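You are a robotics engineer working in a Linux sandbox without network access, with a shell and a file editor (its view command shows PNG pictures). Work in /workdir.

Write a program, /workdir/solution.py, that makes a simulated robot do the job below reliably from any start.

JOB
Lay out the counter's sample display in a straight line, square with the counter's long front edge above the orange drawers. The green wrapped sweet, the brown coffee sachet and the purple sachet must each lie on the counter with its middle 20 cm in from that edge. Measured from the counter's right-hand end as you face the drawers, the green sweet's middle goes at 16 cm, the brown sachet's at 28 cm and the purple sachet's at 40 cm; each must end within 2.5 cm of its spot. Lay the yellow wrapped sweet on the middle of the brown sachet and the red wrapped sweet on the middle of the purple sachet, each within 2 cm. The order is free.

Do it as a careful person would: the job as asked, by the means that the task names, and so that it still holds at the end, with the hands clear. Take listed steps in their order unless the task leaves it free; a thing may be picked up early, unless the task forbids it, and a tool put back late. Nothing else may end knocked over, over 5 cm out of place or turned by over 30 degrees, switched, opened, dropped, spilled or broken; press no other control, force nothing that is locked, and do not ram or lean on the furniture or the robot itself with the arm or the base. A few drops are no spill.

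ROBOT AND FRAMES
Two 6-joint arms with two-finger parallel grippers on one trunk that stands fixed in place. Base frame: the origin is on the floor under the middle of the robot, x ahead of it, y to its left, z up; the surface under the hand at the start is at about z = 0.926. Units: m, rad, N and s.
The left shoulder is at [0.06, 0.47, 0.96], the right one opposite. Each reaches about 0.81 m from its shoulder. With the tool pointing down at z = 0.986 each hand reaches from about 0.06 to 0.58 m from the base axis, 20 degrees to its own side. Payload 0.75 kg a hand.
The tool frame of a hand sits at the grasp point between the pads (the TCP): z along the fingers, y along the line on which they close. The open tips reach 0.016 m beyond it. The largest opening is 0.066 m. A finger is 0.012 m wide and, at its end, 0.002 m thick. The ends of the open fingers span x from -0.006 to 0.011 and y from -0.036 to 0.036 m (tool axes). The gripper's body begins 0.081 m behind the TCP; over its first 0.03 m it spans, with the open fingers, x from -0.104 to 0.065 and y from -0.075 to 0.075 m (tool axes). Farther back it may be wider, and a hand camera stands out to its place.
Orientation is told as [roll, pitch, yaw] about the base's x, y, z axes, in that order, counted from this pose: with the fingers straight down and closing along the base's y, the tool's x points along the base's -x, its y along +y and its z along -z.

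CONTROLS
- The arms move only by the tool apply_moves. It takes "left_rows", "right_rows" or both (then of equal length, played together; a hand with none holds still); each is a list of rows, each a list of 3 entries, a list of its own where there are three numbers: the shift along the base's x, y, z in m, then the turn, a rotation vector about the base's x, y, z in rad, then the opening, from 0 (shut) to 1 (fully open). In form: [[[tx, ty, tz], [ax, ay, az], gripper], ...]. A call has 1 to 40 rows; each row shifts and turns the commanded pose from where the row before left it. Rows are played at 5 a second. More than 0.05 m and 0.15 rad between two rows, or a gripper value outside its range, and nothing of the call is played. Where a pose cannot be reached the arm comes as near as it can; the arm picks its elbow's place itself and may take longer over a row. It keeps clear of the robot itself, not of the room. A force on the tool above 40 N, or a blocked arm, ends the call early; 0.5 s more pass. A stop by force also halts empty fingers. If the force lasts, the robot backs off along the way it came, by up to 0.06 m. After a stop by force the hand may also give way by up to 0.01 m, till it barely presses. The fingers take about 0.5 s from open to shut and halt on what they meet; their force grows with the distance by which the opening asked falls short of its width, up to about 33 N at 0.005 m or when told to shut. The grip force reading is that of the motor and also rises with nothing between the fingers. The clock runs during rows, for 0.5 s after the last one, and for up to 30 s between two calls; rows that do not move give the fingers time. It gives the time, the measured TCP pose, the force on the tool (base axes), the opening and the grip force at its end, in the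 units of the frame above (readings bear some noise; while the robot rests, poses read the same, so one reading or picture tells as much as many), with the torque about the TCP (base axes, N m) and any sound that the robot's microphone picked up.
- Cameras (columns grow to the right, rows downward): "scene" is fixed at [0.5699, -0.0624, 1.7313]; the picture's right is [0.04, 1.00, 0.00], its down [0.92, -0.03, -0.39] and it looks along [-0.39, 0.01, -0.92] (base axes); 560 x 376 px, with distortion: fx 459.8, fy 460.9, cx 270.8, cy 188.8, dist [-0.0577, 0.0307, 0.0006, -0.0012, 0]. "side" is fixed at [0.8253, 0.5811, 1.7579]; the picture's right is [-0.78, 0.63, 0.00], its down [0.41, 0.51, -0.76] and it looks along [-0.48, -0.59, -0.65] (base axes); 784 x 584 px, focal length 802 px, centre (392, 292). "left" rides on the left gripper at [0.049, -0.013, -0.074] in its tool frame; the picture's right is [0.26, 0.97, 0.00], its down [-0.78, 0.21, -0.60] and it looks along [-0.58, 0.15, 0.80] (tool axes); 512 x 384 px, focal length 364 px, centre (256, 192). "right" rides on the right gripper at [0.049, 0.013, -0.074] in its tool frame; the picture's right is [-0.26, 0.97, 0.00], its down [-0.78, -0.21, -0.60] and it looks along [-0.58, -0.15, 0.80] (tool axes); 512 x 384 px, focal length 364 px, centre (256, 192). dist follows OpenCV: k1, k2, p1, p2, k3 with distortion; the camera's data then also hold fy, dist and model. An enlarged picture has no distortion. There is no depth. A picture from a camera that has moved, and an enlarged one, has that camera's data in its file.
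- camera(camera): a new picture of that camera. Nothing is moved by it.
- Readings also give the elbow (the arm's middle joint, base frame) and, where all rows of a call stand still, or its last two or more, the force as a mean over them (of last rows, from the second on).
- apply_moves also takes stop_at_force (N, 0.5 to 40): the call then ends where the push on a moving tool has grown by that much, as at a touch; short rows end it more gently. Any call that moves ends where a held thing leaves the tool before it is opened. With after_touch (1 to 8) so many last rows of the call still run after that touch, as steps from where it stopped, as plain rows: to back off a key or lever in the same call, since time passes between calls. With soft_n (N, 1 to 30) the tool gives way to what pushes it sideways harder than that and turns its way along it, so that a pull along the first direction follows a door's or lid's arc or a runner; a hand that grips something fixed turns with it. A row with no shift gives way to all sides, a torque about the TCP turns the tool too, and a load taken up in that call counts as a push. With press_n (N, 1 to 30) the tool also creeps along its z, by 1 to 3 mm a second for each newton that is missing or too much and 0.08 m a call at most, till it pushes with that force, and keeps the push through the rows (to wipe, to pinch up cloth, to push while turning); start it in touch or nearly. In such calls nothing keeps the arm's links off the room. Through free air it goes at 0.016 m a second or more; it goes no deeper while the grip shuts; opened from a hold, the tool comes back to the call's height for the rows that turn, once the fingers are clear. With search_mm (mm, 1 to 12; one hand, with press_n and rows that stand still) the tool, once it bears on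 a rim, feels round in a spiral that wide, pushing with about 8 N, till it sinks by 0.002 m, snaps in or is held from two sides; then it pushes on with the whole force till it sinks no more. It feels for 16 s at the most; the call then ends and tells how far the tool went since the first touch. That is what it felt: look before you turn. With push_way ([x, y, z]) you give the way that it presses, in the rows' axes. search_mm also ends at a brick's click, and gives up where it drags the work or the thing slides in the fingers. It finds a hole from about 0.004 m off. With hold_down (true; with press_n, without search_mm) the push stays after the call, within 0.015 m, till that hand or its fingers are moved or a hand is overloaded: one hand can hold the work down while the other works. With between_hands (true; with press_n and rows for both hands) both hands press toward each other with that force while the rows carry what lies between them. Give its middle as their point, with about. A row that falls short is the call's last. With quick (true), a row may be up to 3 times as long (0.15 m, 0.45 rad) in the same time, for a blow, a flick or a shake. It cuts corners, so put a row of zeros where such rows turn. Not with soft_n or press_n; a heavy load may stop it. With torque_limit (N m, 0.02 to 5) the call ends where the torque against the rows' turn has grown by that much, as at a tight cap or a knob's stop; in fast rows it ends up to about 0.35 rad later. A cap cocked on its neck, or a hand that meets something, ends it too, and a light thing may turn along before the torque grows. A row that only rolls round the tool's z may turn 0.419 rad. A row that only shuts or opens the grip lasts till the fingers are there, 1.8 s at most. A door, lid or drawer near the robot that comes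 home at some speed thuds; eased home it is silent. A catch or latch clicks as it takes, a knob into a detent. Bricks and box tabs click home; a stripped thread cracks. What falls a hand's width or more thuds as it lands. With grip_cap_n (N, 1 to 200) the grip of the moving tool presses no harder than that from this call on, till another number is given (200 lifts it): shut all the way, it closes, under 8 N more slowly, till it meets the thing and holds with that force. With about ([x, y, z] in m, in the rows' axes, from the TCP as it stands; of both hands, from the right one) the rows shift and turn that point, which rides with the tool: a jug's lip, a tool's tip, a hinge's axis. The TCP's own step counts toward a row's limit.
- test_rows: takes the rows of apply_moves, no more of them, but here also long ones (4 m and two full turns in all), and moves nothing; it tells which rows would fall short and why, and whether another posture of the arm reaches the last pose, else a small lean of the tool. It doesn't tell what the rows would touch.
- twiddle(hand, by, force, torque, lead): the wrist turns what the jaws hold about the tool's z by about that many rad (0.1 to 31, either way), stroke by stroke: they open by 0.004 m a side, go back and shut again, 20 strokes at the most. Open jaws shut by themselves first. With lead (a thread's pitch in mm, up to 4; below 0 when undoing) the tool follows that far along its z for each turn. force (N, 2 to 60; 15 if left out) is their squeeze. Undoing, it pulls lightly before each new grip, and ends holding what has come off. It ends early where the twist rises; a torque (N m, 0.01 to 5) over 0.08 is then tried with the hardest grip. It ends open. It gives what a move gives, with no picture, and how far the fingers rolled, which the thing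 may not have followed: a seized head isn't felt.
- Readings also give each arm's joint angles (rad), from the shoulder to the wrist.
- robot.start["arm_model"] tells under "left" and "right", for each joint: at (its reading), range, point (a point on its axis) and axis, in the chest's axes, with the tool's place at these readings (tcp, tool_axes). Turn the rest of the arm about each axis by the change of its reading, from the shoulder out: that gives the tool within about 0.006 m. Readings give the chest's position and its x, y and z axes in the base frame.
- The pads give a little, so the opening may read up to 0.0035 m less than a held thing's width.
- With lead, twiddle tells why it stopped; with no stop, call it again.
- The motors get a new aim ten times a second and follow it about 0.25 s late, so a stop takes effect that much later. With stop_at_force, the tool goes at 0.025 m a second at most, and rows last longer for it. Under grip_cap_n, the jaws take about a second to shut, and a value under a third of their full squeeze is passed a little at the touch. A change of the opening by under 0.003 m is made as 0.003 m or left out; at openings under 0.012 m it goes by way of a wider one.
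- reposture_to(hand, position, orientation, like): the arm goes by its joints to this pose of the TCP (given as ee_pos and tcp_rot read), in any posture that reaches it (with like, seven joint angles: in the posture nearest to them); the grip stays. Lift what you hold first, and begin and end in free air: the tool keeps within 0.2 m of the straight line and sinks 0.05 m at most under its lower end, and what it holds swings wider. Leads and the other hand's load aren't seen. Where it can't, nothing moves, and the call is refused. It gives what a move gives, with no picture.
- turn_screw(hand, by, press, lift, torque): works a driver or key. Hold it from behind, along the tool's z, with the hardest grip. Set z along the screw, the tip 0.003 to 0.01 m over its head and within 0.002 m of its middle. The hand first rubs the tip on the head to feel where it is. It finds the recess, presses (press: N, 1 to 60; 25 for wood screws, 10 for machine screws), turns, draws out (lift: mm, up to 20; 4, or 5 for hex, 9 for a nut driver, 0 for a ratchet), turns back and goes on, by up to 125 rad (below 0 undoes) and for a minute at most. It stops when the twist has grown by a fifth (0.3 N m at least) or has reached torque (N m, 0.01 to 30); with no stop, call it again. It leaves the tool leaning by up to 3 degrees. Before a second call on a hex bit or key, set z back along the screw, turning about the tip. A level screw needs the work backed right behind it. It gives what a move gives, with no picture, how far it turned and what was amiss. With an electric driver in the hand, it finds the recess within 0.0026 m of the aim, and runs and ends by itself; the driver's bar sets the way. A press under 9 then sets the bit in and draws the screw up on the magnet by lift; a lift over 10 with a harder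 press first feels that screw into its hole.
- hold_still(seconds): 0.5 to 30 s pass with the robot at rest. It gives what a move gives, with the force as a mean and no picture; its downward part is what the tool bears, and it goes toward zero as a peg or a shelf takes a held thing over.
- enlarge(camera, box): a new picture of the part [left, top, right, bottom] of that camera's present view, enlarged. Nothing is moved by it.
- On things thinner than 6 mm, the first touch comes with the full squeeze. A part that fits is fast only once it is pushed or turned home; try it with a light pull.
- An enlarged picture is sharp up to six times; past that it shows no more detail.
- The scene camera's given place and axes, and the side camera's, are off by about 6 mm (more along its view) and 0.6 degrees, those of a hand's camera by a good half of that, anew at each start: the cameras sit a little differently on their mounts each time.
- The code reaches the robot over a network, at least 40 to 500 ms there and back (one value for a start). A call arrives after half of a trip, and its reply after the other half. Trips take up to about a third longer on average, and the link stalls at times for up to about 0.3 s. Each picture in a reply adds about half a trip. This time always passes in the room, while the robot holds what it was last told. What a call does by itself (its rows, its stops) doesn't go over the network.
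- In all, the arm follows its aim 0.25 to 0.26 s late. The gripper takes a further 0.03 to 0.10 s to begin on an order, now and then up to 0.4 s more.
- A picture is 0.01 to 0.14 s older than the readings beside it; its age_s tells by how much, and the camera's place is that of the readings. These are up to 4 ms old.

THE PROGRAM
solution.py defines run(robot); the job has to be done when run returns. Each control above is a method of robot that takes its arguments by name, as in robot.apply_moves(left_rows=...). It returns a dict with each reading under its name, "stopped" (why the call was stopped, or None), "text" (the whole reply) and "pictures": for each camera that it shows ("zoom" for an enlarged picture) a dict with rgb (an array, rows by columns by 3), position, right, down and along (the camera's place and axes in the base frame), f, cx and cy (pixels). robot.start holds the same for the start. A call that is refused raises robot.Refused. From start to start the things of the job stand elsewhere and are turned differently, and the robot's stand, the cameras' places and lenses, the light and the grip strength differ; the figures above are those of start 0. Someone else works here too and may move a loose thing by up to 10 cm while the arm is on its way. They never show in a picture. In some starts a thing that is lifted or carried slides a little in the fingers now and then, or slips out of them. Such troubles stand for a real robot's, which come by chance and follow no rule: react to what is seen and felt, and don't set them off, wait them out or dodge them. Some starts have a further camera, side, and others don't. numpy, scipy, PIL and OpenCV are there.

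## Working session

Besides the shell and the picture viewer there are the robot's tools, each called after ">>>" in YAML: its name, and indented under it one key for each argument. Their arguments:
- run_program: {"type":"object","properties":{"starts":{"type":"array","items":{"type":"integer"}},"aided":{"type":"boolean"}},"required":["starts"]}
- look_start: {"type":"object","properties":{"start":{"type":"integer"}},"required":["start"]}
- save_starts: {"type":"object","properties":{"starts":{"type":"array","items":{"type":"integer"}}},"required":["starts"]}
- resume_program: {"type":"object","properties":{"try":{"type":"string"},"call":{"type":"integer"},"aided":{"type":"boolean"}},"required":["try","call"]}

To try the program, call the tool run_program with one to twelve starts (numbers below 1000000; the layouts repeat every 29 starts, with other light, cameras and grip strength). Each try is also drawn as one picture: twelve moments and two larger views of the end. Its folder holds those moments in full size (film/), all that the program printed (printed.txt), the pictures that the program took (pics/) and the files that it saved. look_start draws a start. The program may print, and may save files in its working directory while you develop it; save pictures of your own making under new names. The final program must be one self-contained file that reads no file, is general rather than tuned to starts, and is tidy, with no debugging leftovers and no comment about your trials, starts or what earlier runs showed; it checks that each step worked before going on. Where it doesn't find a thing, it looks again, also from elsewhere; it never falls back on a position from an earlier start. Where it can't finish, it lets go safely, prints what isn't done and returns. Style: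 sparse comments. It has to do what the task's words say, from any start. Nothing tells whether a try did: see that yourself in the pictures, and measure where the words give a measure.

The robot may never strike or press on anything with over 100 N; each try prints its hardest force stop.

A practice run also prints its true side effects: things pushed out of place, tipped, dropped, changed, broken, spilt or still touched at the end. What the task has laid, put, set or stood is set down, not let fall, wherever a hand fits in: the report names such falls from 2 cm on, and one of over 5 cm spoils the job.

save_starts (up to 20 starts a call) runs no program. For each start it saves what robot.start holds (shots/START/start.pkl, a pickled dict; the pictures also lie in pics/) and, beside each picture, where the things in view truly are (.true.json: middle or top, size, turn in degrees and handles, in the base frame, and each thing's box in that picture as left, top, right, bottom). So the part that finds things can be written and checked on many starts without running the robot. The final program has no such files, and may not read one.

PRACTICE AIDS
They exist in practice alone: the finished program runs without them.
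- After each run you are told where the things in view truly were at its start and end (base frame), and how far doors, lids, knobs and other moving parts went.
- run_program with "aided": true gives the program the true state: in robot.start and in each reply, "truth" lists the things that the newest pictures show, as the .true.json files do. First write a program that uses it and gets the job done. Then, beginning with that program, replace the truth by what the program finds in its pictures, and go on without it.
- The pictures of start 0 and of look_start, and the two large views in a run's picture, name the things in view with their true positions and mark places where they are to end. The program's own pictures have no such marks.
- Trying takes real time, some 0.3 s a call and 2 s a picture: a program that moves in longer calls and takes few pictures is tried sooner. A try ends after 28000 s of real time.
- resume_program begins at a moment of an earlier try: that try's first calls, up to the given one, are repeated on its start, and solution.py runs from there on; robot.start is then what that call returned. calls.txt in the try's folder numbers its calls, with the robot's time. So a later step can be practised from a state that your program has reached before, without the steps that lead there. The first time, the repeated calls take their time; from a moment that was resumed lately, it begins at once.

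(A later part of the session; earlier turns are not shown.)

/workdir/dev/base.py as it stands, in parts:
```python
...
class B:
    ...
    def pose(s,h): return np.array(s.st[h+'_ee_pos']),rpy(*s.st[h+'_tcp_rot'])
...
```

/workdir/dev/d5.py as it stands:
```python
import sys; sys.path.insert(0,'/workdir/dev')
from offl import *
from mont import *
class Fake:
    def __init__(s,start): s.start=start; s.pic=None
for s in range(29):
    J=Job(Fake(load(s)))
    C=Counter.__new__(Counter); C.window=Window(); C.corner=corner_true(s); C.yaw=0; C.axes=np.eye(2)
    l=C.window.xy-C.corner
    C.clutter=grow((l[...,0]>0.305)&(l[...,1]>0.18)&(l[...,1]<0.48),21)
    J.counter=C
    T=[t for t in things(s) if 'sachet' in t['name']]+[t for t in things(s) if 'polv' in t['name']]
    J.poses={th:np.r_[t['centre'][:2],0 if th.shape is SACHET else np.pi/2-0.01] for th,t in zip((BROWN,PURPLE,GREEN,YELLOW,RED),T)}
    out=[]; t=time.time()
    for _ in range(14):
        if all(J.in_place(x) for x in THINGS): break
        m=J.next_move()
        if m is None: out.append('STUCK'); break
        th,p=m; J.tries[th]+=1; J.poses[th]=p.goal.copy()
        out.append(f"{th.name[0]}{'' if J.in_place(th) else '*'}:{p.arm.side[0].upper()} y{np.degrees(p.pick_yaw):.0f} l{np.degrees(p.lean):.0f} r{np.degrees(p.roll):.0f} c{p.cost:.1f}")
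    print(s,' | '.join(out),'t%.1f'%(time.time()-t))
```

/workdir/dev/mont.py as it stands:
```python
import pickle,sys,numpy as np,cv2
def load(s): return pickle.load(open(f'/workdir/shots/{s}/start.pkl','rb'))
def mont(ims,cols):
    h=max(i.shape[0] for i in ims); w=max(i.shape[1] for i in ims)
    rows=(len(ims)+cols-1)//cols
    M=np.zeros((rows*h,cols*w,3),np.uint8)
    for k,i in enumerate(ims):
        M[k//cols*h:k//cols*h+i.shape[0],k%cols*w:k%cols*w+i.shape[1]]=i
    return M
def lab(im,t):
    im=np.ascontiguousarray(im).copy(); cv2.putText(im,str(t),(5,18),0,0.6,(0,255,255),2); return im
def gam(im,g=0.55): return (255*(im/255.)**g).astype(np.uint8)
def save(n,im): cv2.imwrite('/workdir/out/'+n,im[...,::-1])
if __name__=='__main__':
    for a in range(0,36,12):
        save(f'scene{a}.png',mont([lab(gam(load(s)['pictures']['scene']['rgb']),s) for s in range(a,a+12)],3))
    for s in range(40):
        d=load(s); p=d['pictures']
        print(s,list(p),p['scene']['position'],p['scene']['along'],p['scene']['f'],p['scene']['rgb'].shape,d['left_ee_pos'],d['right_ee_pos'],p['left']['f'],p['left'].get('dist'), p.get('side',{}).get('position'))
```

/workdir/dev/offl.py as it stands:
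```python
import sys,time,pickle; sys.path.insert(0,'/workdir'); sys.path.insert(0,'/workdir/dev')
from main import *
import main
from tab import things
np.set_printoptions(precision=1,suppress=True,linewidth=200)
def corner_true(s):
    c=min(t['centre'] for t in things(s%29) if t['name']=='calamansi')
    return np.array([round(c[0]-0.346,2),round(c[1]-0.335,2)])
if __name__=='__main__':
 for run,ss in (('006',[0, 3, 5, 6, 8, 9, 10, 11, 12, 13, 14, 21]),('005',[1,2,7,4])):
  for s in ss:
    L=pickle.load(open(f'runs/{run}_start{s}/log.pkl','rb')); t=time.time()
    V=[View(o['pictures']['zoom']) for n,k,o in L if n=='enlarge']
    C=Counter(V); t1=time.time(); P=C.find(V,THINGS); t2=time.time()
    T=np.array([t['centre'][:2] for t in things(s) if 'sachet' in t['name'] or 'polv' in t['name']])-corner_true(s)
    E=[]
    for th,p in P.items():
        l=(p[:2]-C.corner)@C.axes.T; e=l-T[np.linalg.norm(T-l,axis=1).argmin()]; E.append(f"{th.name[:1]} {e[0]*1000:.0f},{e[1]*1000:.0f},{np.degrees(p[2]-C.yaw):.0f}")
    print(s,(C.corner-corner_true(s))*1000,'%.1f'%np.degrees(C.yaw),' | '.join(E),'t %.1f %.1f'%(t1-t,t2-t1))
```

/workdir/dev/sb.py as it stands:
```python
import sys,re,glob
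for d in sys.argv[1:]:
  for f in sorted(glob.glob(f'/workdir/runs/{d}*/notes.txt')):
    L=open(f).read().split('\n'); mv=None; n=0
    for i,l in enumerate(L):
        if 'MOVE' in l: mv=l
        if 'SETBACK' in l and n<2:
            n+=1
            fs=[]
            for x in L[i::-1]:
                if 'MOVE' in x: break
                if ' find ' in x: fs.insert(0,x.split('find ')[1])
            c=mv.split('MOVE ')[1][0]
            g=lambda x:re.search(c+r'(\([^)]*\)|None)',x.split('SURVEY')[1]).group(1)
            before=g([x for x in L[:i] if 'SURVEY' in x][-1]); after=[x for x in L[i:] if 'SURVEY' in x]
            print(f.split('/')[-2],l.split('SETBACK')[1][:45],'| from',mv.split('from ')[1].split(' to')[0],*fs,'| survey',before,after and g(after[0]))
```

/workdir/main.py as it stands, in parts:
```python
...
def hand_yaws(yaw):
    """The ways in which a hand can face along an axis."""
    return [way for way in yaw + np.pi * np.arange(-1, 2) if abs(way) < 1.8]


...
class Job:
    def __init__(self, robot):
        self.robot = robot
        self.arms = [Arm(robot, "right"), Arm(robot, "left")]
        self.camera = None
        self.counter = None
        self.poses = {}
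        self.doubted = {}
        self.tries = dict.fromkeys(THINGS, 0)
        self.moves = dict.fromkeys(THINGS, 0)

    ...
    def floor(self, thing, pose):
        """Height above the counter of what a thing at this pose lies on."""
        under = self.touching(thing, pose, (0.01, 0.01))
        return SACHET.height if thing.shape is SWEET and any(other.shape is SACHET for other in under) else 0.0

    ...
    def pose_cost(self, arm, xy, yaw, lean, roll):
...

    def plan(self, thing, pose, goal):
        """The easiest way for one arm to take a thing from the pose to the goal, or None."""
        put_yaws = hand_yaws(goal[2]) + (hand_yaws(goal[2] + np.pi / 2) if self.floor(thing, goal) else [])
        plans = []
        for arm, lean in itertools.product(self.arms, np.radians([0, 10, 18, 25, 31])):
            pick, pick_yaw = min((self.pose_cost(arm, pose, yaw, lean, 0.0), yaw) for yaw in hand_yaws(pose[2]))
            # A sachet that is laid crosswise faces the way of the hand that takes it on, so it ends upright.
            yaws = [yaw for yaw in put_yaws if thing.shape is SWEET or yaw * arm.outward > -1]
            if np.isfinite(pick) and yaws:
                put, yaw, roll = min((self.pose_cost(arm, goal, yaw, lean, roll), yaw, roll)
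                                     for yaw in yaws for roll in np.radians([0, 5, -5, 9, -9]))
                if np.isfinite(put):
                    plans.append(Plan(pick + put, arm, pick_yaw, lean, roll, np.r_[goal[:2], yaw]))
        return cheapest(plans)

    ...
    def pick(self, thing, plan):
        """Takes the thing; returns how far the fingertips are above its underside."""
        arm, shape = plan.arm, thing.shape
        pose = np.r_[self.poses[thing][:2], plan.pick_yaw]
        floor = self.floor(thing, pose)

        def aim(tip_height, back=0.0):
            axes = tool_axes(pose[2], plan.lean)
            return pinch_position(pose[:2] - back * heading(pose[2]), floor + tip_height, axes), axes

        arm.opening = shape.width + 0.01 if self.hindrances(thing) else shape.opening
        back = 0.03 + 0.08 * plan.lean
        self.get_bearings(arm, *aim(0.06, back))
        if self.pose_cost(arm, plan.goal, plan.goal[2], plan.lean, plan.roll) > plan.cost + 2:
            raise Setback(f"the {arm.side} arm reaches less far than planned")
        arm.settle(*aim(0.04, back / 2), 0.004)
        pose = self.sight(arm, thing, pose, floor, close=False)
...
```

>>> run_program:
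  starts: [255,266,269,281,272,274]

```text
start 255: the program ran to its end; ended at 284 s after 178 calls; force stops 0; side effects: none; picture: runs/025_start255/film.png
truly, at the start (base frame, m): coffee sachet middle [0.426, -0.013, 0.93], turned -90.0 degrees; halo-halo counter top [0.58, 0.65, 0.926], turned -90.0 degrees; ube powder sachet middle [0.363, 0.139, 0.93], turned -90.0 degrees; wrapped polvoron middle [0.365, -0.166, 0.932], turned -90.0 degrees; wrapped polvoron middle [0.324, -0.179, 0.932], turned -90.0 degrees; wrapped polvoron middle [0.362, -0.285, 0.932], turned -90.0 degrees; halo-halo glass middle [0.58, 0.6, 0.992], turned -90.0 degrees; halo-halo glass middle [0.61, 0.7, 0.992], turned -90.0 degrees; calamansi middle [0.577, -0.166, 0.943], turned -137.0 degrees; ice cube middle [0.61, 0.447, 0.953], turned -90.0 degrees; ice bowl middle [0.61, 0.43, 0.955], turned -90.0 degrees; sago tub middle [0.6, 0.87, 0.963], turned -90.0 degrees; calamansi middle [0.583, -0.125, 0.943], turned 57.0 degrees; ice cube middle [0.61, 0.414, 0.953], turned -90.0 degrees; calamansi middle [0.576, -0.065, 0.943], turned -75.0 degrees; calamansi middle [0.616, -0.129, 0.943], turned -139.0 degrees
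truly, at the end (base frame, m): coffee sachet middle [0.43, -0.121, 0.93], turned -90.0 degrees; ube powder sachet middle [0.432, 0.001, 0.93], turned -90.0 degrees; wrapped polvoron middle [0.429, -0.24, 0.932], turned 0.0 degrees; wrapped polvoron middle [0.431, -0.121, 0.941], turned -90.0 degrees; wrapped polvoron middle [0.432, 0.001, 0.941], turned -90.0 degrees; halo-halo glass middle [0.58, 0.6, 0.992], turned -90.0 degrees; ice cube middle [0.61, 0.447, 0.953], turned -90.0 degrees; ice bowl middle [0.61, 0.43, 0.955], turned -90.0 degrees; ice cube middle [0.61, 0.414, 0.953], turned -90.0 degrees
Looking again: the yellow sweet is not where it was
The display is laid out.

start 266: the program ran to its end; ended at 333 s after 232 calls; force stops 0; side effects: none; picture: runs/025_start266/film.png
truly, at the start (base frame, m): coffee sachet middle [0.337, 0.071, 0.93], turned -90.0 degrees; ube powder sachet middle [0.321, 0.259, 0.93], turned -90.0 degrees; wrapped polvoron middle [0.369, -0.036, 0.932], turned -90.0 degrees; wrapped polvoron middle [0.312, -0.05, 0.932], turned -90.0 degrees; wrapped polvoron middle [0.383, -0.165, 0.932], turned -90.0 degrees; calamansi middle [0.627, -0.066, 0.943], turned -137.0 degrees; calamansi middle [0.626, 0.035, 0.943], turned -75.0 degrees; calamansi middle [0.633, -0.025, 0.943], turned 57.0 degrees; calamansi middle [0.645, 0.067, 0.943], turned 105.0 degrees; calamansi middle [0.656, 0.098, 0.943], turned 157.0 degrees; calamansi middle [0.648, 0.009, 0.943], turned -124.0 degrees; calamansi middle [0.663, 0.038, 0.943], turned -169.0 degrees; calamansi middle [0.666, -0.029, 0.943], turned -139.0 degrees; calamansi middle [0.681, -0.059, 0.943], turned -4.0 degrees; calamansi middle [0.681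, 0.068, 0.943], turned -125.0 degrees; calamansi middle [0.683, 0.121, 0.943], turned 60.0 degrees
truly, at the end (base frame, m): coffee sachet middle [0.482, -0.017, 0.93], turned -90.0 degrees; ube powder sachet middle [0.479, 0.103, 0.93], turned -90.0 degrees; wrapped polvoron middle [0.484, -0.138, 0.932], turned -180.0 degrees; wrapped polvoron middle [0.481, -0.015, 0.941], turned -89.0 degrees; wrapped polvoron middle [0.482, 0.105, 0.941], turned 179.0 degrees; halo-halo glass middle [0.63, 0.7, 0.992], turned -90.0 degrees
truly, parts that move: straw drawer slides from 0 (shut) to 370 (open) mm: 0 at the start, 0 to 0 on the way, 0 at the end
Looking again: the brown sachet is not where it was
The display is laid out.

start 269: the program ran to its end; ended at 260 s after 172 calls; force stops 0; side effects: none; picture: runs/025_start269/film.png
truly, at the start (base frame, m): coffee sachet middle [0.361, 0.246, 0.93], turned -90.0 degrees; ube powder sachet middle [0.416, 0.35, 0.93], turned -90.0 degrees; wrapped polvoron middle [0.33, 0.022, 0.932], turned -90.0 degrees; wrapped polvoron middle [0.363, -0.101, 0.932], turned -90.0 degrees; wrapped polvoron middle [0.344, -0.207, 0.932], turned -90.0 degrees; calamansi middle [0.577, -0.016, 0.943], turned -137.0 degrees; calamansi middle [0.583, 0.025, 0.943], turned 57.0 degrees; calamansi middle [0.576, 0.085, 0.943], turned -75.0 degrees; calamansi middle [0.595, 0.117, 0.943], turned 105.0 degrees; calamansi middle [0.598, 0.059, 0.943], turned -124.0 degrees; calamansi middle [0.606, 0.148, 0.943], turned 157.0 degrees; calamansi middle [0.616, 0.021, 0.943], turned -139.0 degrees; calamansi middle [0.631, -0.009, 0.943], turned -4.0 degrees; calamansi middle [0.613, 0.088, 0.943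], turned -169.0 degrees; calamansi middle [0.633, 0.171, 0.943], turned 60.0 degrees; calamansi middle [0.631, 0.051, 0.943], turned -59.0 degrees
truly, at the end (base frame, m): coffee sachet middle [0.433, 0.033, 0.93], turned -91.0 degrees; ube powder sachet middle [0.428, 0.151, 0.93], turned -90.0 degrees; wrapped polvoron middle [0.43, -0.09, 0.932], turned 179.0 degrees; wrapped polvoron middle [0.431, 0.036, 0.941], turned -91.0 degrees; wrapped polvoron middle [0.429, 0.154, 0.941], turned 89.0 degrees; ice cube middle [0.61, 0.564, 0.953], turned -90.0 degrees; ice cube middle [0.61, 0.596, 0.953], turned -90.0 degrees; ice bowl middle [0.61, 0.58, 0.955], turned -90.0 degrees; halo-halo glass middle [0.58, 0.75, 0.992], turned -90.0 degrees; juice dish middle [0.59, 0.37, 0.937], turned -90.0 degrees
The display is laid out.

start 281: the program ran to its end; ended at 342 s after 208 calls; force stops 0; side effects: none; picture: runs/025_start281/film.png
truly, at the start (base frame, m): coffee sachet middle [0.357, 0.153, 0.93], turned -90.0 degrees; ube powder sachet middle [0.354, 0.307, 0.93], turned -90.0 degrees; wrapped polvoron middle [0.308, -0.024, 0.932], turned -90.0 degrees; wrapped polvoron middle [0.351, -0.051, 0.932], turned -90.0 degrees; wrapped polvoron middle [0.492, -0.26, 0.932], turned -90.0 degrees; calamansi middle [0.627, -0.066, 0.943], turned -137.0 degrees; calamansi middle [0.626, 0.035, 0.943], turned -75.0 degrees; calamansi middle [0.633, -0.025, 0.943], turned 57.0 degrees; calamansi middle [0.644, 0.067, 0.943], turned 105.0 degrees; calamansi middle [0.656, 0.098, 0.943], turned 157.0 degrees; calamansi middle [0.648, 0.009, 0.943], turned -124.0 degrees; calamansi middle [0.663, 0.039, 0.943], turned -169.0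 degrees; calamansi middle [0.666, -0.029, 0.943], turned -139.0 degrees; calamansi middle [0.681, 0.068, 0.943], turned -125.0 degrees; calamansi middle [0.681, -0.059, 0.943], turned -4.0 degrees; calamansi middle [0.683, 0.121, 0.943], turned 60.0 degrees
truly, at the end (base frame, m): coffee sachet middle [0.484, -0.015, 0.93], turned -89.0 degrees; ube powder sachet middle [0.481, 0.105, 0.93], turned -90.0 degrees; wrapped polvoron middle [0.481, -0.139, 0.932], turned 0.0 degrees; wrapped polvoron middle [0.483, -0.013, 0.941], turned -90.0 degrees; wrapped polvoron middle [0.481, 0.103, 0.941], turned -180.0 degrees; ice bowl middle [0.66, 0.53, 0.955], turned -90.0 degrees
truly, parts that move: straw drawer slides from 0 (shut) to 370 (open) mm: 0 at the start, 0 to 0 on the way, 0 at the end
Looking again: the left arm reaches less far than planned
Looking again: the green sweet is not where it was
The display is laid out.

start 272: the program ran to its end; ended at 304 s after 212 calls; force stops 0; side effects: none; picture: runs/025_start272/film.png
truly, at the start (base frame, m): coffee sachet middle [0.415, 0.052, 0.93], turned -90.0 degrees; ube powder sachet middle [0.453, 0.221, 0.93], turned -90.0 degrees; wrapped polvoron middle [0.349, -0.038, 0.932], turned -90.0 degrees; wrapped polvoron middle [0.39, -0.14, 0.932], turned -90.0 degrees; wrapped polvoron middle [0.489, -0.218, 0.932], turned -90.0 degrees; calamansi middle [0.627, -0.066, 0.943], turned -137.0 degrees; calamansi middle [0.633, -0.025, 0.943], turned 57.0 degrees; calamansi middle [0.626, 0.035, 0.943], turned -75.0 degrees; calamansi middle [0.644, 0.067, 0.943], turned 105.0 degrees; calamansi middle [0.656, 0.098, 0.943], turned 157.0 degrees; calamansi middle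 [0.648, 0.009, 0.943], turned -124.0 degrees; calamansi middle [0.666, -0.029, 0.943], turned -139.0 degrees; calamansi middle [0.681, -0.059, 0.943], turned -4.0 degrees; calamansi middle [0.663, 0.039, 0.943], turned -169.0 degrees; calamansi middle [0.681, 0.068, 0.943], turned -125.0 degrees; mango middle [0.72, -0.21, 0.952], turned -10.0 degrees
truly, at the end (base frame, m): coffee sachet middle [0.479, -0.022, 0.93], turned -90.0 degrees; ube powder sachet middle [0.48, 0.099, 0.93], turned -90.0 degrees; wrapped polvoron middle [0.482, -0.139, 0.932], turned -177.0 degrees; wrapped polvoron middle [0.479, -0.02, 0.941], turned -89.0 degrees; wrapped polvoron middle [0.482, 0.101, 0.941], turned 91.0 degrees
Looking again: the brown sachet is not where it was
The display is laid out.

start 274: the program ran to its end; ended at 307 s after 201 calls; force stops 0; side effects: none; picture: runs/025_start274/film.png
truly, at the start (base frame, m): coffee sachet middle [0.476, 0.107, 0.93], turned -90.0 degrees; ube powder sachet middle [0.374, 0.278, 0.93], turned -90.0 degrees; wrapped polvoron middle [0.417, -0.172, 0.932], turned -90.0 degrees; wrapped polvoron middle [0.322, -0.07, 0.932], turned -90.0 degrees; wrapped polvoron middle [0.374, -0.185, 0.932], turned -90.0 degrees; calamansi middle [0.627, -0.116, 0.943], turned -137.0 degrees; calamansi middle [0.633, -0.075, 0.943], turned 57.0 degrees; calamansi middle [0.626, -0.015, 0.943], turned -75.0 degrees; calamansi middle [0.648, -0.041, 0.943], turned -124.0 degrees; calamansi middle [0.644, 0.017, 0.943], turned 105.0 degrees; calamansi middle [0.666, -0.079, 0.943], turned -139.0 degrees; calamansi middle [0.656, 0.048, 0.943], turned 157.0 degrees; calamansi middle [0.663, -0.012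, 0.943], turned -169.0 degrees; calamansi middle [0.681, -0.109, 0.943], turned -4.0 degrees; calamansi middle [0.681, -0.049, 0.943], turned -59.0 degrees; juice dish middle [0.64, 0.27, 0.937], turned -90.0 degrees
truly, at the end (base frame, m): coffee sachet middle [0.482, -0.069, 0.93], turned -90.0 degrees; ube powder sachet middle [0.478, 0.056, 0.93], turned -90.0 degrees; wrapped polvoron middle [0.483, -0.189, 0.932], turned 0.0 degrees; wrapped polvoron middle [0.482, -0.068, 0.941], turned 178.0 degrees; wrapped polvoron middle [0.477, 0.057, 0.941], turned -91.0 degrees
Looking again: the brown sachet is not where it was
The display is laid out.
```

```bash
cd /workdir && cat > dev/mine.py <<'EOF'
import sys,glob,re,pickle; sys.path.insert(0,'/workdir')
import numpy as np
np.set_printoptions(precision=1,suppress=True,linewidth=200)
for d in sorted(sum((glob.glob(f'runs/{r}_*') for r in sys.argv[1:]),[])):
    t=open(d+'/notes.txt').read().split('\n'); st,L=pickle.load(open(d+'/log.pkl','rb'))
    F=max(np.linalg.norm(o[s+'_ft_force']) for n,k,o in L if n=='apply_moves' for s in('left','right'))
    mar=min(np.minimum(np.array(o[s+'_joint angles'])-np.array(st['arm_model'][s]['range'])[:,0],np.array(st['arm_model'][s]['range'])[:,1]-o[s+'_joint angles'])[[0,1,3,4,5,6]].min() for n,k,o in L if n=='apply_moves' for s in('left','right'))
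    held=False; pf=uf=0; rel=[]; gr=[]; carry=[]; none=0
    for a,l in enumerate(t):
        if 'grip (0.0,' in l: held=True; gr.append(float(re.search(r'tip (\S+)',l)[1]))
        elif 'grip' in l and held: held=False; rel.append(float(re.search(r'tip (\S+)',l)[1]))
        elif 'SETBACK' in l: held=False
        elif 'look False' in l: pf+=held; uf+=not held
        elif 'look True' in l and held: carry.append(float(l.split()[-1])-float(re.search(r'tip (\S+)',t[a-1])[1]))
        elif 'None' in l and ('find' in l or 'SURVEY' in l): none+=1
    m=[np.abs(np.array(re.search(r'\[(.*)\]',l)[1].split(),float)).max() for l in t if 'mount' in l]
    print(d[5:],'F %.0f'%F,'margin %.2f'%mar,'mount',np.array(m),'lookfail pick %d put %d'%(uf,pf),'none',none,'grip %.1f..%.1f'%(min(gr),max(gr)),'release',np.array(rel).round().astype(int),'dz %.1f'%max(map(abs,carry+[0])))
EOF
python3 dev/mine.py 024 025; python3 dev/sb.py 025 2>&1 | cut -c1-200 | head -30
```

```text
024_start235 F 30 margin 0.39 mount [3.3 2.3] lookfail pick 0 put 2 none 0 grip 1.0..3.5 release [ 3  1  1  4  4 14 11] dz 2.2
024_start237 F 34 margin 0.28 mount [3.  0.8] lookfail pick 1 put 3 none 0 grip 0.8..4.4 release [ 3  4  3  1  3 14 12] dz 0.7
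024_start240 F 32 margin 0.39 mount [6.3 3.2] lookfail pick 0 put 2 none 0 grip 0.6..4.4 release [ 2  3  5 13 11  3] dz 1.0
024_start241 F 34 margin 0.23 mount [1.8 0.8] lookfail pick 0 put 0 none 0 grip 0.7..4.3 release [ 3  3  3  4 13 13] dz 1.7
024_start243 F 29 margin 0.38 mount [2.8 3. ] lookfail pick 1 put 2 none 0 grip 1.1..5.1 release [ 3  1  3  2  3 15 16] dz 1.5
024_start244 F 33 margin 0.36 mount [4.  5.8] lookfail pick 0 put 0 none 0 grip 1.5..2.4 release [ 2  2  2 14 12] dz 3.7
024_start249 F 32 margin 0.33 mount [2.  2.3] lookfail pick 0 put 0 none 0 grip 1.2..4.6 release [ 4  3  4  2  4 13 14] dz 2.4
024_start252 F 33 margin 0.38 mount [3.3 6. ] lookfail pick 0 put 1 none 1 grip -0.5..3.5 release [ 2  0  5  2  1 12 13] dz 1.0
024_start253 F 35 margin 0.20 mount [6. 2.] lookfail pick 0 put 0 none 0 grip 0.4..3.6 release [ 3  3  5 15  2 10] dz 2.8
024_start254 F 33 margin 0.39 mount [5.5 3.5] lookfail pick 0 put 0 none 0 grip 0.8..3.4 release [ 2  2  1  4 12 11] dz 1.7
024_start255 F 31 margin 0.39 mount [7.  4.8] lookfail pick 16 put 1 none 0 grip 1.0..2.7 release [ 1  4 11  3  3 13] dz 0.6
024_start256 F 30 margin 0.36 mount [4. 2.] lookfail pick 0 put 1 none 0 grip 1.7..3.8 release [ 3  2  1  4  3 11 14] dz 3.3
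025_start255 F 30 margin 0.39 mount [7.  4.8] lookfail pick 1 put 1 none 1 grip 1.0..3.1 release [ 2  2 11  2  4 12] dz 0.9
025_start266 F 35 margin 0.38 mount [6.5 4.7] lookfail pick 0 put 0 none 1 grip 1.0..3.6 release [ 5  3  1  3  4  1 12 11] dz 2.3
025_start269 F 34 margin 0.33 mount [6.  7.3] lookfail pick 0 put 3 none 0 grip 0.5..4.1 release [ 4  3  4 13 10  4] dz 1.9
025_start272 F 31 margin 0.39 mount [4.2 4.5] lookfail pick 0 put 1 none 0 grip 0.9..5.3 release [ 5  4  1  3  3 14 15] dz 1.1
025_start274 F 28 margin 0.24 mount [3.5 7.2] lookfail pick 0 put 3 none 0 grip 1.5..4.3 release [ 2  2  4  4  5  8 13] dz 1.0
025_start281 F 33 margin 0.40 mount [4.8 3.5] lookfail pick 0 put 0 none 1 grip 0.1..4.0 release [ 3  0  2  0 12 12  2] dz 2.1
025_start255  the yellow sweet is not where it was | from (326.2 -185.3 88) yNone | survey (92.2 218.7 88) (121.1 297.4 89)
025_start266  the brown sachet is not where it was | from (352.6 29.0 1) bNone | survey (64.0 334.5 -0) (60.1 411.0 -1)
025_start272  the brown sachet is not where it was | from (410.4 52.5 0) b(462.0 133.9 -89) | survey (134.9 353.9 -0) (202.3 423.9 -2)
025_start274  the brown sachet is not where it was | from (336.6 39.5 0) b(416.7 -7.7 -88) | survey (62.7 384.0 -0) (156.5 346.6 -0)
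025_start281  the left arm reaches less far than planned | from (351.5 160.5 0) | survey (77.1 446.4 -0) (77.1 446.4 -0)
025_start281  the green sweet is not where it was | from (303.5 -15.7 90) gNone | survey (28.1 270.5 90) (36.4 205.7 88)
```

```bash
cd /workdir && python3 - <<'EOF'
s=open('main.py').read()
def rep(a,b):
    global s
    assert s.count(a)==1,(s.count(a),a)
    s=s.replace(a,b)
rep('''        self.doubted = {}
''','''        self.doubted = {}
        self.approaches = []
''')
rep('''    def plan(self, thing, pose, goal):
''','''    def pick_cost(self, arm, xy, yaw, lean):
        """An approach that has been made at this place before costs more, so that a retry differs."""
        repeats = sum(used is arm and (np.abs(approach - [*xy[:2], yaw, lean]) < [0.01, 0.01, 0.5, 0.05]).all()
                      for used, approach in self.approaches)
        return self.pose_cost(arm, xy, yaw, lean, 0.0) + 0.6 * repeats

    def plan(self, thing, pose, goal):
''')
rep("min((self.pose_cost(arm, pose, yaw, lean, 0.0), yaw) for yaw in hand_yaws(pose[2]))","min((self.pick_cost(arm, pose, yaw, lean), yaw) for yaw in hand_yaws(pose[2]))")
rep('''        floor = self.floor(thing, pose)

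        def aim(tip_height, back=0.0):
''','''        floor = self.floor(thing, pose)
        self.approaches.append((arm, np.r_[pose, plan.lean]))

        def aim(tip_height, back=0.0):
''')
open('main.py','w').write(s)
print([(i+1,len(l)) for i,l in enumerate(s.split('\n')) if len(l)>120])
EOF
python3 dev/d5.py | sed 's/ t[0-9.]*$//' | diff - <(sed 's/ t[0-9.]*$//' out/plan_new.txt) && echo same; cp main.py solution.py; cp main.py dev/main_v2.py
```

```text
[]
same
```

>>> run_program:
  starts: [290,291,292,293,294,295,296,297,298,299,300,301]

```text
start 290: the program ran to its end; ended at 331 s after 204 calls; force stops 0; side effects: none; picture: runs/026_start290/film.png
truly, at the start (base frame, m): coffee sachet middle [0.451, 0.072, 0.93], turned -90.0 degrees; ube powder sachet middle [0.285, 0.128, 0.93], turned -90.0 degrees; wrapped polvoron middle [0.278, 0.025, 0.932], turned -90.0 degrees; wrapped polvoron middle [0.298, -0.082, 0.932], turned -90.0 degrees; wrapped polvoron middle [0.352, -0.188, 0.932], turned -90.0 degrees; calamansi middle [0.577, -0.116, 0.943], turned -137.0 degrees; calamansi middle [0.583, -0.075, 0.943], turned 57.0 degrees; calamansi middle [0.631, -0.109, 0.943], turned -4.0 degrees; calamansi middle [0.616, -0.079, 0.943], turned -139.0 degrees; calamansi middle [0.576, -0.015, 0.943], turned -75.0 degrees; calamansi middle [0.598, -0.041, 0.943], turned -124.0 degrees; mango middle [0.67, -0.26, 0.952], turned -10.0 degrees; calamansi middle [0.664, -0.124, 0.943], turned 139.0 degrees; calamansi middle [0.631, -0.049, 0.943], turned -59.0 degrees; calamansi middle [0.656, -0.082, 0.943], turned -134.0 degrees; calamansi middle [0.613, -0.011, 0.943], turned -169.0 degrees
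truly, at the end (base frame, m): coffee sachet middle [0.438, -0.07, 0.93], turned -90.0 degrees; ube powder sachet middle [0.441, 0.054, 0.93], turned -91.0 degrees; wrapped polvoron middle [0.435, -0.189, 0.932], turned -180.0 degrees; wrapped polvoron middle [0.437, -0.071, 0.941], turned -90.0 degrees; wrapped polvoron middle [0.44, 0.054, 0.941], turned -1.0 degrees; ice cube middle [0.61, 0.497, 0.953], turned -90.0 degrees; ice bowl middle [0.61, 0.48, 0.955], turned -90.0 degrees; ice cube middle [0.61, 0.464, 0.953], turned -90.0 degrees
Looking again: the brown sachet is not where it was
The display is laid out.

start 291: the program ran to its end; ended at 320 s after 201 calls; force stops 0; side effects: none; picture: runs/026_start291/film.png
truly, at the start (base frame, m): coffee sachet middle [0.433, 0.123, 0.93], turned -90.0 degrees; ube powder sachet middle [0.292, 0.211, 0.93], turned -90.0 degrees; wrapped polvoron middle [0.361, 0.003, 0.932], turned -90.0 degrees; wrapped polvoron middle [0.353, -0.197, 0.932], turned -90.0 degrees; wrapped polvoron middle [0.36, -0.104, 0.932], turned -90.0 degrees; calamansi middle [0.577, -0.066, 0.943], turned -137.0 degrees; calamansi middle [0.576, 0.035, 0.943], turned -75.0 degrees; calamansi middle [0.583, -0.025, 0.943], turned 57.0 degrees; calamansi middle [0.594, 0.067, 0.943], turned 105.0 degrees; calamansi middle [0.606, 0.098, 0.943], turned 157.0 degrees; calamansi middle [0.598, 0.009, 0.943], turned -124.0 degrees; calamansi middle [0.613, 0.039, 0.943], turned -169.0 degrees; calamansi middle [0.616, -0.029, 0.943], turned -139.0 degrees; calamansi middle [0.631, 0.068, 0.943], turned -125.0 degrees; calamansi middle [0.633, 0.121, 0.943], turned 60.0 degrees; calamansi middle [0.631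, -0.059, 0.943], turned -4.0 degrees
truly, at the end (base frame, m): coffee sachet middle [0.436, -0.015, 0.93], turned -90.0 degrees; ube powder sachet middle [0.431, 0.105, 0.93], turned -90.0 degrees; wrapped polvoron middle [0.434, -0.137, 0.932], turned -178.0 degrees; wrapped polvoron middle [0.434, -0.017, 0.941], turned -89.0 degrees; wrapped polvoron middle [0.427, 0.102, 0.941], turned 91.0 degrees
Looking again: the purple sachet is not where it was
The display is laid out.

start 292: the program ran to its end; ended at 322 s after 180 calls; force stops 0; side effects: none; picture: runs/026_start292/film.png
truly, at the start (base frame, m): coffee sachet middle [0.294, 0.064, 0.93], turned -90.0 degrees; ube powder sachet middle [0.432, 0.182, 0.93], turned -90.0 degrees; wrapped polvoron middle [0.268, -0.12, 0.932], turned -90.0 degrees; wrapped polvoron middle [0.27, -0.238, 0.932], turned -90.0 degrees; wrapped polvoron middle [0.399, -0.277, 0.932], turned -90.0 degrees; calamansi middle [0.577, -0.116, 0.943], turned -137.0 degrees; calamansi middle [0.583, -0.075, 0.943], turned 57.0 degrees; calamansi middle [0.631, -0.109, 0.943], turned -4.0 degrees; calamansi middle [0.576, -0.015, 0.943], turned -75.0 degrees; calamansi middle [0.616, -0.079, 0.943], turned -139.0 degrees; calamansi middle [0.598, -0.041, 0.943], turned -124.0 degrees; calamansi middle [0.594, 0.017, 0.943], turned 105.0 degrees; mango middle [0.67, -0.26, 0.952], turned -10.0 degrees; calamansi middle [0.606, 0.048, 0.943], turned 157.0 degrees; calamansi middle [0.664, -0.124, 0.943], turned 139.0 degrees; calamansi middle [0.631, -0.049, 0.943], turned -59.0 degrees
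truly, at the end (base frame, m): coffee sachet middle [0.428, -0.071, 0.93], turned -90.0 degrees; ube powder sachet middle [0.428, 0.047, 0.93], turned -90.0 degrees; wrapped polvoron middle [0.428, -0.19, 0.932], turned 0.0 degrees; wrapped polvoron middle [0.429, -0.071, 0.941], turned -89.0 degrees; wrapped polvoron middle [0.427, 0.046, 0.941], turned -88.0 degrees
Looking again: the purple sachet is not where it was
The display is laid out.

start 293: the program ran to its end; ended at 286 s after 170 calls; force stops 0; side effects: none; picture: runs/026_start293/film.png
truly, at the start (base frame, m): coffee sachet middle [0.43, 0.129, 0.93], turned -90.0 degrees; ube powder sachet middle [0.321, 0.175, 0.93], turned -90.0 degrees; wrapped polvoron middle [0.274, 0.014, 0.932], turned -90.0 degrees; wrapped polvoron middle [0.27, -0.171, 0.932], turned -90.0 degrees; wrapped polvoron middle [0.317, -0.3, 0.932], turned -90.0 degrees; calamansi middle [0.577, -0.116, 0.943], turned -137.0 degrees; calamansi middle [0.576, -0.015, 0.943], turned -75.0 degrees; calamansi middle [0.583, -0.075, 0.943], turned 57.0 degrees; calamansi middle [0.594, 0.017, 0.943], turned 105.0 degrees; calamansi middle [0.606, 0.048, 0.943], turned 157.0 degrees; calamansi middle [0.598, -0.041, 0.943], turned -124.0 degrees; calamansi middle [0.613, -0.011, 0.943], turned -169.0 degrees; calamansi middle [0.616, -0.079, 0.943], turned -139.0 degrees; calamansi middle [0.631, -0.109, 0.943], turned -4.0 degrees; calamansi middle [0.633, 0.071, 0.943], turned 60.0 degrees; calamansi middle [0.631, 0.018, 0.943], turned -125.0 degrees
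truly, at the end (base frame, m): coffee sachet middle [0.434, -0.07, 0.93], turned -90.0 degrees; ube powder sachet middle [0.426, 0.052, 0.93], turned -91.0 degrees; wrapped polvoron middle [0.426, -0.189, 0.932], turned -180.0 degrees; wrapped polvoron middle [0.435, -0.07, 0.941], turned 89.0 degrees; wrapped polvoron middle [0.428, 0.054, 0.941], turned -91.0 degrees; halo-halo glass middle [0.58, 0.65, 0.992], turned -90.0 degrees; ice cube middle [0.61, 0.497, 0.953], turned -90.0 degrees; ice bowl middle [0.61, 0.48, 0.955], turned -90.0 degrees; ice cube middle [0.61, 0.464, 0.953], turned -90.0 degrees
truly, parts that move: linen drawer slides from 0 (shut) to 370 (open) mm: 0 at the start, 0 to 0 on the way, 0 at the end
The display is laid out.

start 294: the program ran to its end; ended at 216 s after 143 calls; force stops 0; side effects: none; picture: runs/026_start294/film.png
truly, at the start (base frame, m): coffee sachet middle [0.362, 0.038, 0.93], turned -90.0 degrees; ube powder sachet middle [0.281, 0.239, 0.93], turned -90.0 degrees; wrapped polvoron middle [0.254, -0.058, 0.932], turned -90.0 degrees; wrapped polvoron middle [0.253, -0.165, 0.932], turned -90.0 degrees; wrapped polvoron middle [0.317, -0.254, 0.932], turned -90.0 degrees; calamansi middle [0.577, -0.116, 0.943], turned -137.0 degrees; calamansi middle [0.583, -0.075, 0.943], turned 57.0 degrees; calamansi middle [0.576, -0.015, 0.943], turned -75.0 degrees; calamansi middle [0.594, 0.017, 0.943], turned 105.0 degrees; calamansi middle [0.606, 0.048, 0.943], turned 157.0 degrees; calamansi middle [0.598, -0.041, 0.943], turned -124.0 degrees; calamansi middle [0.616, -0.079, 0.943], turned -139.0 degrees; calamansi middle [0.631, -0.109, 0.943], turned -4.0 degrees; calamansi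 middle [0.613, -0.011, 0.943], turned -169.0 degrees; calamansi middle [0.633, 0.071, 0.943], turned 60.0 degrees; calamansi middle [0.631, 0.018, 0.943], turned -125.0 degrees
truly, at the end (base frame, m): coffee sachet middle [0.431, -0.073, 0.93], turned -90.0 degrees; ube powder sachet middle [0.43, 0.049, 0.93], turned -90.0 degrees; wrapped polvoron middle [0.424, -0.189, 0.932], turned -1.0 degrees; wrapped polvoron middle [0.43, -0.073, 0.941], turned -1.0 degrees; wrapped polvoron middle [0.43, 0.054, 0.941], turned -88.0 degrees
The display is laid out.

start 295: the program ran to its end; ended at 344 s after 204 calls; force stops 0; side effects: none; picture: runs/026_start295/film.png
truly, at the start (base frame, m): coffee sachet middle [0.337, 0.071, 0.93], turned -90.0 degrees; ube powder sachet middle [0.321, 0.259, 0.93], turned -90.0 degrees; wrapped polvoron middle [0.369, -0.036, 0.932], turned -90.0 degrees; wrapped polvoron middle [0.312, -0.05, 0.932], turned -90.0 degrees; wrapped polvoron middle [0.383, -0.165, 0.932], turned -90.0 degrees; calamansi middle [0.626, 0.035, 0.943], turned -75.0 degrees; calamansi middle [0.627, -0.066, 0.943], turned -137.0 degrees; calamansi middle [0.633, -0.025, 0.943], turned 57.0 degrees; calamansi middle [0.644, 0.067, 0.943], turned 105.0 degrees; calamansi middle [0.656, 0.098, 0.943], turned 157.0 degrees; calamansi middle [0.648, 0.009, 0.943], turned -124.0 degrees; calamansi middle [0.663, 0.039, 0.943], turned -169.0 degrees; calamansi middle [0.666, -0.029, 0.943], turned -139.0 degrees; calamansi middle [0.681, 0.068, 0.943], turned -125.0 degrees; calamansi middle [0.683, 0.121, 0.943], turned 60.0 degrees; calamansi middle [0.681, -0.059, 0.943], turned -4.0 degrees
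truly, at the end (base frame, m): coffee sachet middle [0.478, -0.022, 0.93], turned -91.0 degrees; ube powder sachet middle [0.478, 0.095, 0.93], turned -90.0 degrees; wrapped polvoron middle [0.477, -0.141, 0.932], turned -180.0 degrees; wrapped polvoron middle [0.477, -0.023, 0.941], turned -90.0 degrees; wrapped polvoron middle [0.478, 0.097, 0.941], turned 179.0 degrees
truly, parts that move: straw drawer slides from 0 (shut) to 370 (open) mm: 0 at the start, 0 to 0 on the way, 0 at the end
Looking again: the right arm reaches less far than planned
The display is laid out.

start 296: the program ran to its end; ended at 305 s after 195 calls; force stops 0; side effects: none; picture: runs/026_start296/film.png
truly, at the start (base frame, m): coffee sachet middle [0.401, 0.068, 0.93], turned -90.0 degrees; ube powder sachet middle [0.35, 0.223, 0.93], turned -90.0 degrees; wrapped polvoron middle [0.257, -0.104, 0.932], turned -90.0 degrees; wrapped polvoron middle [0.272, -0.231, 0.932], turned -90.0 degrees; wrapped polvoron middle [0.423, -0.275, 0.932], turned -90.0 degrees; calamansi middle [0.577, -0.116, 0.943], turned -137.0 degrees; calamansi middle [0.583, -0.075, 0.943], turned 57.0 degrees; calamansi middle [0.576, -0.015, 0.943], turned -75.0 degrees; calamansi middle [0.598, -0.041, 0.943], turned -124.0 degrees; calamansi middle [0.616, -0.079, 0.943], turned -139.0 degrees; calamansi middle [0.631, -0.109, 0.943], turned -4.0 degrees; calamansi middle [0.594, 0.017, 0.943], turned 105.0 degrees; calamansi middle [0.613, -0.011, 0.943], turned -169.0 degrees; calamansi middle [0.631, -0.049, 0.943], turned -59.0 degrees; calamansi middle [0.606, 0.048, 0.943], turned 157.0 degrees; calamansi middle [0.656, -0.082, 0.943], turned -134.0 degrees
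truly, at the end (base frame, m): coffee sachet middle [0.432, -0.07, 0.93], turned -89.0 degrees; ube powder sachet middle [0.428, 0.048, 0.93], turned -90.0 degrees; wrapped polvoron middle [0.432, -0.191, 0.932], turned 0.0 degrees; wrapped polvoron middle [0.431, -0.069, 0.941], turned -180.0 degrees; wrapped polvoron middle [0.431, 0.052, 0.941], turned 90.0 degrees; ice cube middle [0.61, 0.497, 0.953], turned -90.0 degrees; ice bowl middle [0.61, 0.48, 0.955], turned -90.0 degrees; ice cube middle [0.61, 0.464, 0.953], turned -90.0 degrees
The display is laid out.

start 297: the program ran to its end; ended at 286 s after 171 calls; force stops 0; side effects: none; picture: runs/026_start297/film.png
truly, at the start (base frame, m): coffee sachet middle [0.351, 0.015, 0.93], turned -90.0 degrees; halo-halo counter top [0.58, 0.7, 0.926], turned -90.0 degrees; ube powder sachet middle [0.285, 0.173, 0.93], turned -90.0 degrees; wrapped polvoron middle [0.276, -0.042, 0.932], turned -90.0 degrees; wrapped polvoron middle [0.362, -0.179, 0.932], turned -90.0 degrees; wrapped polvoron middle [0.269, -0.298, 0.932], turned -90.0 degrees; calamansi middle [0.583, -0.075, 0.943], turned 57.0 degrees; calamansi middle [0.598, -0.041, 0.943], turned -124.0 degrees; calamansi middle [0.613, -0.011, 0.943], turned -169.0 degrees; calamansi middle [0.577, -0.116, 0.943], turned -137.0 degrees; calamansi middle [0.633, 0.071, 0.943], turned 60.0 degrees; calamansi middle [0.631, 0.018, 0.943], turned -125.0 degrees; calamansi middle [0.616, -0.079, 0.943], turned -139.0 degrees; calamansi middle [0.631, -0.049, 0.943], turned -59.0 degrees; plastic basket middle [0.64, -0.03, 0.96], turned -90.0 degrees; calamansi middle [0.645, -0.014, 0.943], turned -130.0 degrees
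truly, at the end (base frame, m): coffee sachet middle [0.427, -0.071, 0.93], turned -89.0 degrees; halo-halo counter top [0.58, 0.7, 0.926], turned -90.0 degrees; ube powder sachet middle [0.427, 0.052, 0.93], turned -90.0 degrees; wrapped polvoron middle [0.431, -0.188, 0.932], turned 0.0 degrees; wrapped polvoron middle [0.424, -0.072, 0.941], turned 1.0 degrees; wrapped polvoron middle [0.425, 0.05, 0.941], turned 89.0 degrees; halo-halo glass middle [0.58, 0.65, 0.992], turned -90.0 degrees; ice cube middle [0.61, 0.497, 0.953], turned -90.0 degrees; ice bowl middle [0.61, 0.48, 0.955], turned -90.0 degrees; ice cube middle [0.61, 0.464, 0.953], turned -90.0 degrees; halo-halo glass middle [0.61, 0.75, 0.992], turned -90.0 degrees
truly, parts that move: linen drawer slides from 0 (shut) to 370 (open) mm: 0 at the start, 0 to 0 on the way, 0 at the end; straw drawer slides from 0 (shut) to 370 (open) mm: 0 at the start, 0 to 0 on the way, 0 at the end
The display is laid out.

start 298: the program ran to its end; ended at 294 s after 178 calls; force stops 0; side effects: none; picture: runs/026_start298/film.png
truly, at the start (base frame, m): coffee sachet middle [0.361, 0.246, 0.93], turned -90.0 degrees; ube powder sachet middle [0.416, 0.35, 0.93], turned -90.0 degrees; wrapped polvoron middle [0.33, 0.022, 0.932], turned -90.0 degrees; wrapped polvoron middle [0.363, -0.101, 0.932], turned -90.0 degrees; wrapped polvoron middle [0.344, -0.207, 0.932], turned -90.0 degrees; calamansi middle [0.577, -0.016, 0.943], turned -137.0 degrees; calamansi middle [0.583, 0.025, 0.943], turned 57.0 degrees; calamansi middle [0.576, 0.085, 0.943], turned -75.0 degrees; calamansi middle [0.594, 0.117, 0.943], turned 105.0 degrees; calamansi middle [0.598, 0.059, 0.943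], turned -124.0 degrees; calamansi middle [0.616, 0.021, 0.943], turned -139.0 degrees; calamansi middle [0.606, 0.148, 0.943], turned 157.0 degrees; calamansi middle [0.631, -0.009, 0.943], turned -4.0 degrees; calamansi middle [0.613, 0.089, 0.943], turned -169.0 degrees; calamansi middle [0.631, 0.051, 0.943], turned -59.0 degrees; calamansi middle [0.631, 0.118, 0.943], turned -125.0 degrees
truly, at the end (base frame, m): coffee sachet middle [0.428, 0.031, 0.93], turned -91.0 degrees; ube powder sachet middle [0.428, 0.153, 0.93], turned -90.0 degrees; wrapped polvoron middle [0.431, -0.089, 0.932], turned 180.0 degrees; wrapped polvoron middle [0.429, 0.029, 0.941], turned -91.0 degrees; wrapped polvoron middle [0.428, 0.154, 0.941], turned 90.0 degrees; ice bowl middle [0.61, 0.58, 0.955], turned -90.0 degrees; juice dish middle [0.59, 0.37, 0.937], turned -90.0 degrees
Looking again: the yellow sweet is not where it was
The display is laid out.

start 299: the program ran to its end; ended at 282 s after 171 calls; force stops 0; side effects: none; picture: runs/026_start299/film.png
truly, at the start (base frame, m): coffee sachet middle [0.426, 0.048, 0.93], turned -90.0 degrees; ube powder sachet middle [0.268, 0.195, 0.93], turned -90.0 degrees; wrapped polvoron middle [0.264, -0.029, 0.932], turned -90.0 degrees; wrapped polvoron middle [0.328, -0.075, 0.932], turned -90.0 degrees; wrapped polvoron middle [0.475, -0.286, 0.932], turned -90.0 degrees; calamansi middle [0.577, -0.116, 0.943], turned -137.0 degrees; calamansi middle [0.576, -0.015, 0.943], turned -75.0 degrees; calamansi middle [0.583, -0.075, 0.943], turned 57.0 degrees; calamansi middle [0.594, 0.017, 0.943], turned 105.0 degrees; calamansi middle [0.606, 0.048, 0.943], turned 157.0 degrees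; calamansi middle [0.598, -0.041, 0.943], turned -124.0 degrees; calamansi middle [0.616, -0.079, 0.943], turned -139.0 degrees; calamansi middle [0.613, -0.011, 0.943], turned -169.0 degrees; calamansi middle [0.631, -0.109, 0.943], turned -4.0 degrees; calamansi middle [0.633, 0.071, 0.943], turned 60.0 degrees; juice dish middle [0.59, 0.27, 0.937], turned -90.0 degrees
truly, at the end (base frame, m): coffee sachet middle [0.429, -0.07, 0.93], turned -90.0 degrees; ube powder sachet middle [0.429, 0.052, 0.93], turned -89.0 degrees; wrapped polvoron middle [0.429, -0.19, 0.932], turned -3.0 degrees; wrapped polvoron middle [0.43, -0.073, 0.941], turned -89.0 degrees; wrapped polvoron middle [0.43, 0.054, 0.941], turned -90.0 degrees
truly, parts that move: straw drawer slides from 0 (shut) to 370 (open) mm: 0 at the start, 0 to 0 on the way, 0 at the end
The display is laid out.

start 300: the program ran to its end; ended at 278 s after 186 calls; force stops 0; side effects: none; picture: runs/026_start300/film.png
truly, at the start (base frame, m): coffee sachet middle [0.339, 0.106, 0.93], turned -90.0 degrees; ube powder sachet middle [0.353, 0.181, 0.93], turned -90.0 degrees; wrapped polvoron middle [0.323, -0.018, 0.932], turned -90.0 degrees; wrapped polvoron middle [0.271, -0.088, 0.932], turned -90.0 degrees; wrapped polvoron middle [0.337, -0.113, 0.932], turned -90.0 degrees; calamansi middle [0.576, 0.035, 0.943], turned -75.0 degrees; calamansi middle [0.595, 0.067, 0.943], turned 105.0 degrees; calamansi middle [0.606, 0.098, 0.943], turned 157.0 degrees; juice dish middle [0.59, 0.32, 0.937], turned -90.0 degrees; calamansi middle [0.577, -0.066, 0.943], turned -137.0 degrees; calamansi middle [0.633, 0.121, 0.943], turned 60.0 degrees; calamansi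 middle [0.613, 0.038, 0.943], turned -169.0 degrees; calamansi middle [0.598, 0.009, 0.943], turned -124.0 degrees; calamansi middle [0.583, -0.025, 0.943], turned 57.0 degrees; calamansi middle [0.631, 0.068, 0.943], turned -125.0 degrees; calamansi middle [0.66, 0.101, 0.943], turned -178.0 degrees
truly, at the end (base frame, m): coffee sachet middle [0.431, -0.023, 0.93], turned -91.0 degrees; ube powder sachet middle [0.429, 0.096, 0.93], turned -90.0 degrees; wrapped polvoron middle [0.428, -0.144, 0.932], turned -179.0 degrees; wrapped polvoron middle [0.433, -0.024, 0.941], turned -90.0 degrees; wrapped polvoron middle [0.427, 0.097, 0.941], turned -89.0 degrees; halo-halo glass middle [0.58, 0.7, 0.992], turned -90.0 degrees; ice cube middle [0.61, 0.546, 0.953], turned -90.0 degrees; ice cube middle [0.61, 0.514, 0.953], turned -90.0 degrees; ice bowl middle [0.61, 0.53, 0.955], turned -90.0 degrees
truly, parts that move: linen drawer slides from 0 (shut) to 370 (open) mm: 0 at the start, 0 to 0 on the way, 0 at the end
Looking again: the fingers do not get down beside the brown sachet
The display is laid out.

start 301: the program ran to its end; ended at 374 s after 194 calls; force stops 0; side effects: none; picture: runs/026_start301/film.png
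truly, at the start (base frame, m): coffee sachet middle [0.415, 0.052, 0.93], turned -90.0 degrees; ube powder sachet middle [0.453, 0.221, 0.93], turned -90.0 degrees; wrapped polvoron middle [0.349, -0.038, 0.932], turned -90.0 degrees; wrapped polvoron middle [0.39, -0.14, 0.932], turned -90.0 degrees; wrapped polvoron middle [0.489, -0.218, 0.932], turned -90.0 degrees; calamansi middle [0.627, -0.066, 0.943], turned -137.0 degrees; calamansi middle [0.633, -0.025, 0.943], turned 57.0 degrees; calamansi middle [0.626, 0.035, 0.943], turned -75.0 degrees; calamansi middle [0.645, 0.067, 0.943], turned 105.0 degrees; calamansi middle [0.656, 0.098, 0.943], turned 157.0 degrees; calamansi middle [0.648, 0.009, 0.943], turned -124.0 degrees; calamansi middle [0.666, -0.029, 0.943], turned -139.0 degrees; calamansi middle [0.663, 0.038, 0.943], turned -169.0 degrees; calamansi middle [0.681, -0.059, 0.943], turned -4.0 degrees; calamansi middle [0.683, 0.121, 0.943], turned 60.0 degrees
truly, at the end (base frame, m): coffee sachet middle [0.482, -0.023, 0.93], turned -90.0 degrees; ube powder sachet middle [0.481, 0.099, 0.93], turned -90.0 degrees; wrapped polvoron middle [0.481, -0.144, 0.932], turned 180.0 degrees; wrapped polvoron middle [0.482, -0.021, 0.941], turned -91.0 degrees; wrapped polvoron middle [0.482, 0.098, 0.941], turned 90.0 degrees
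The display is laid out.
```

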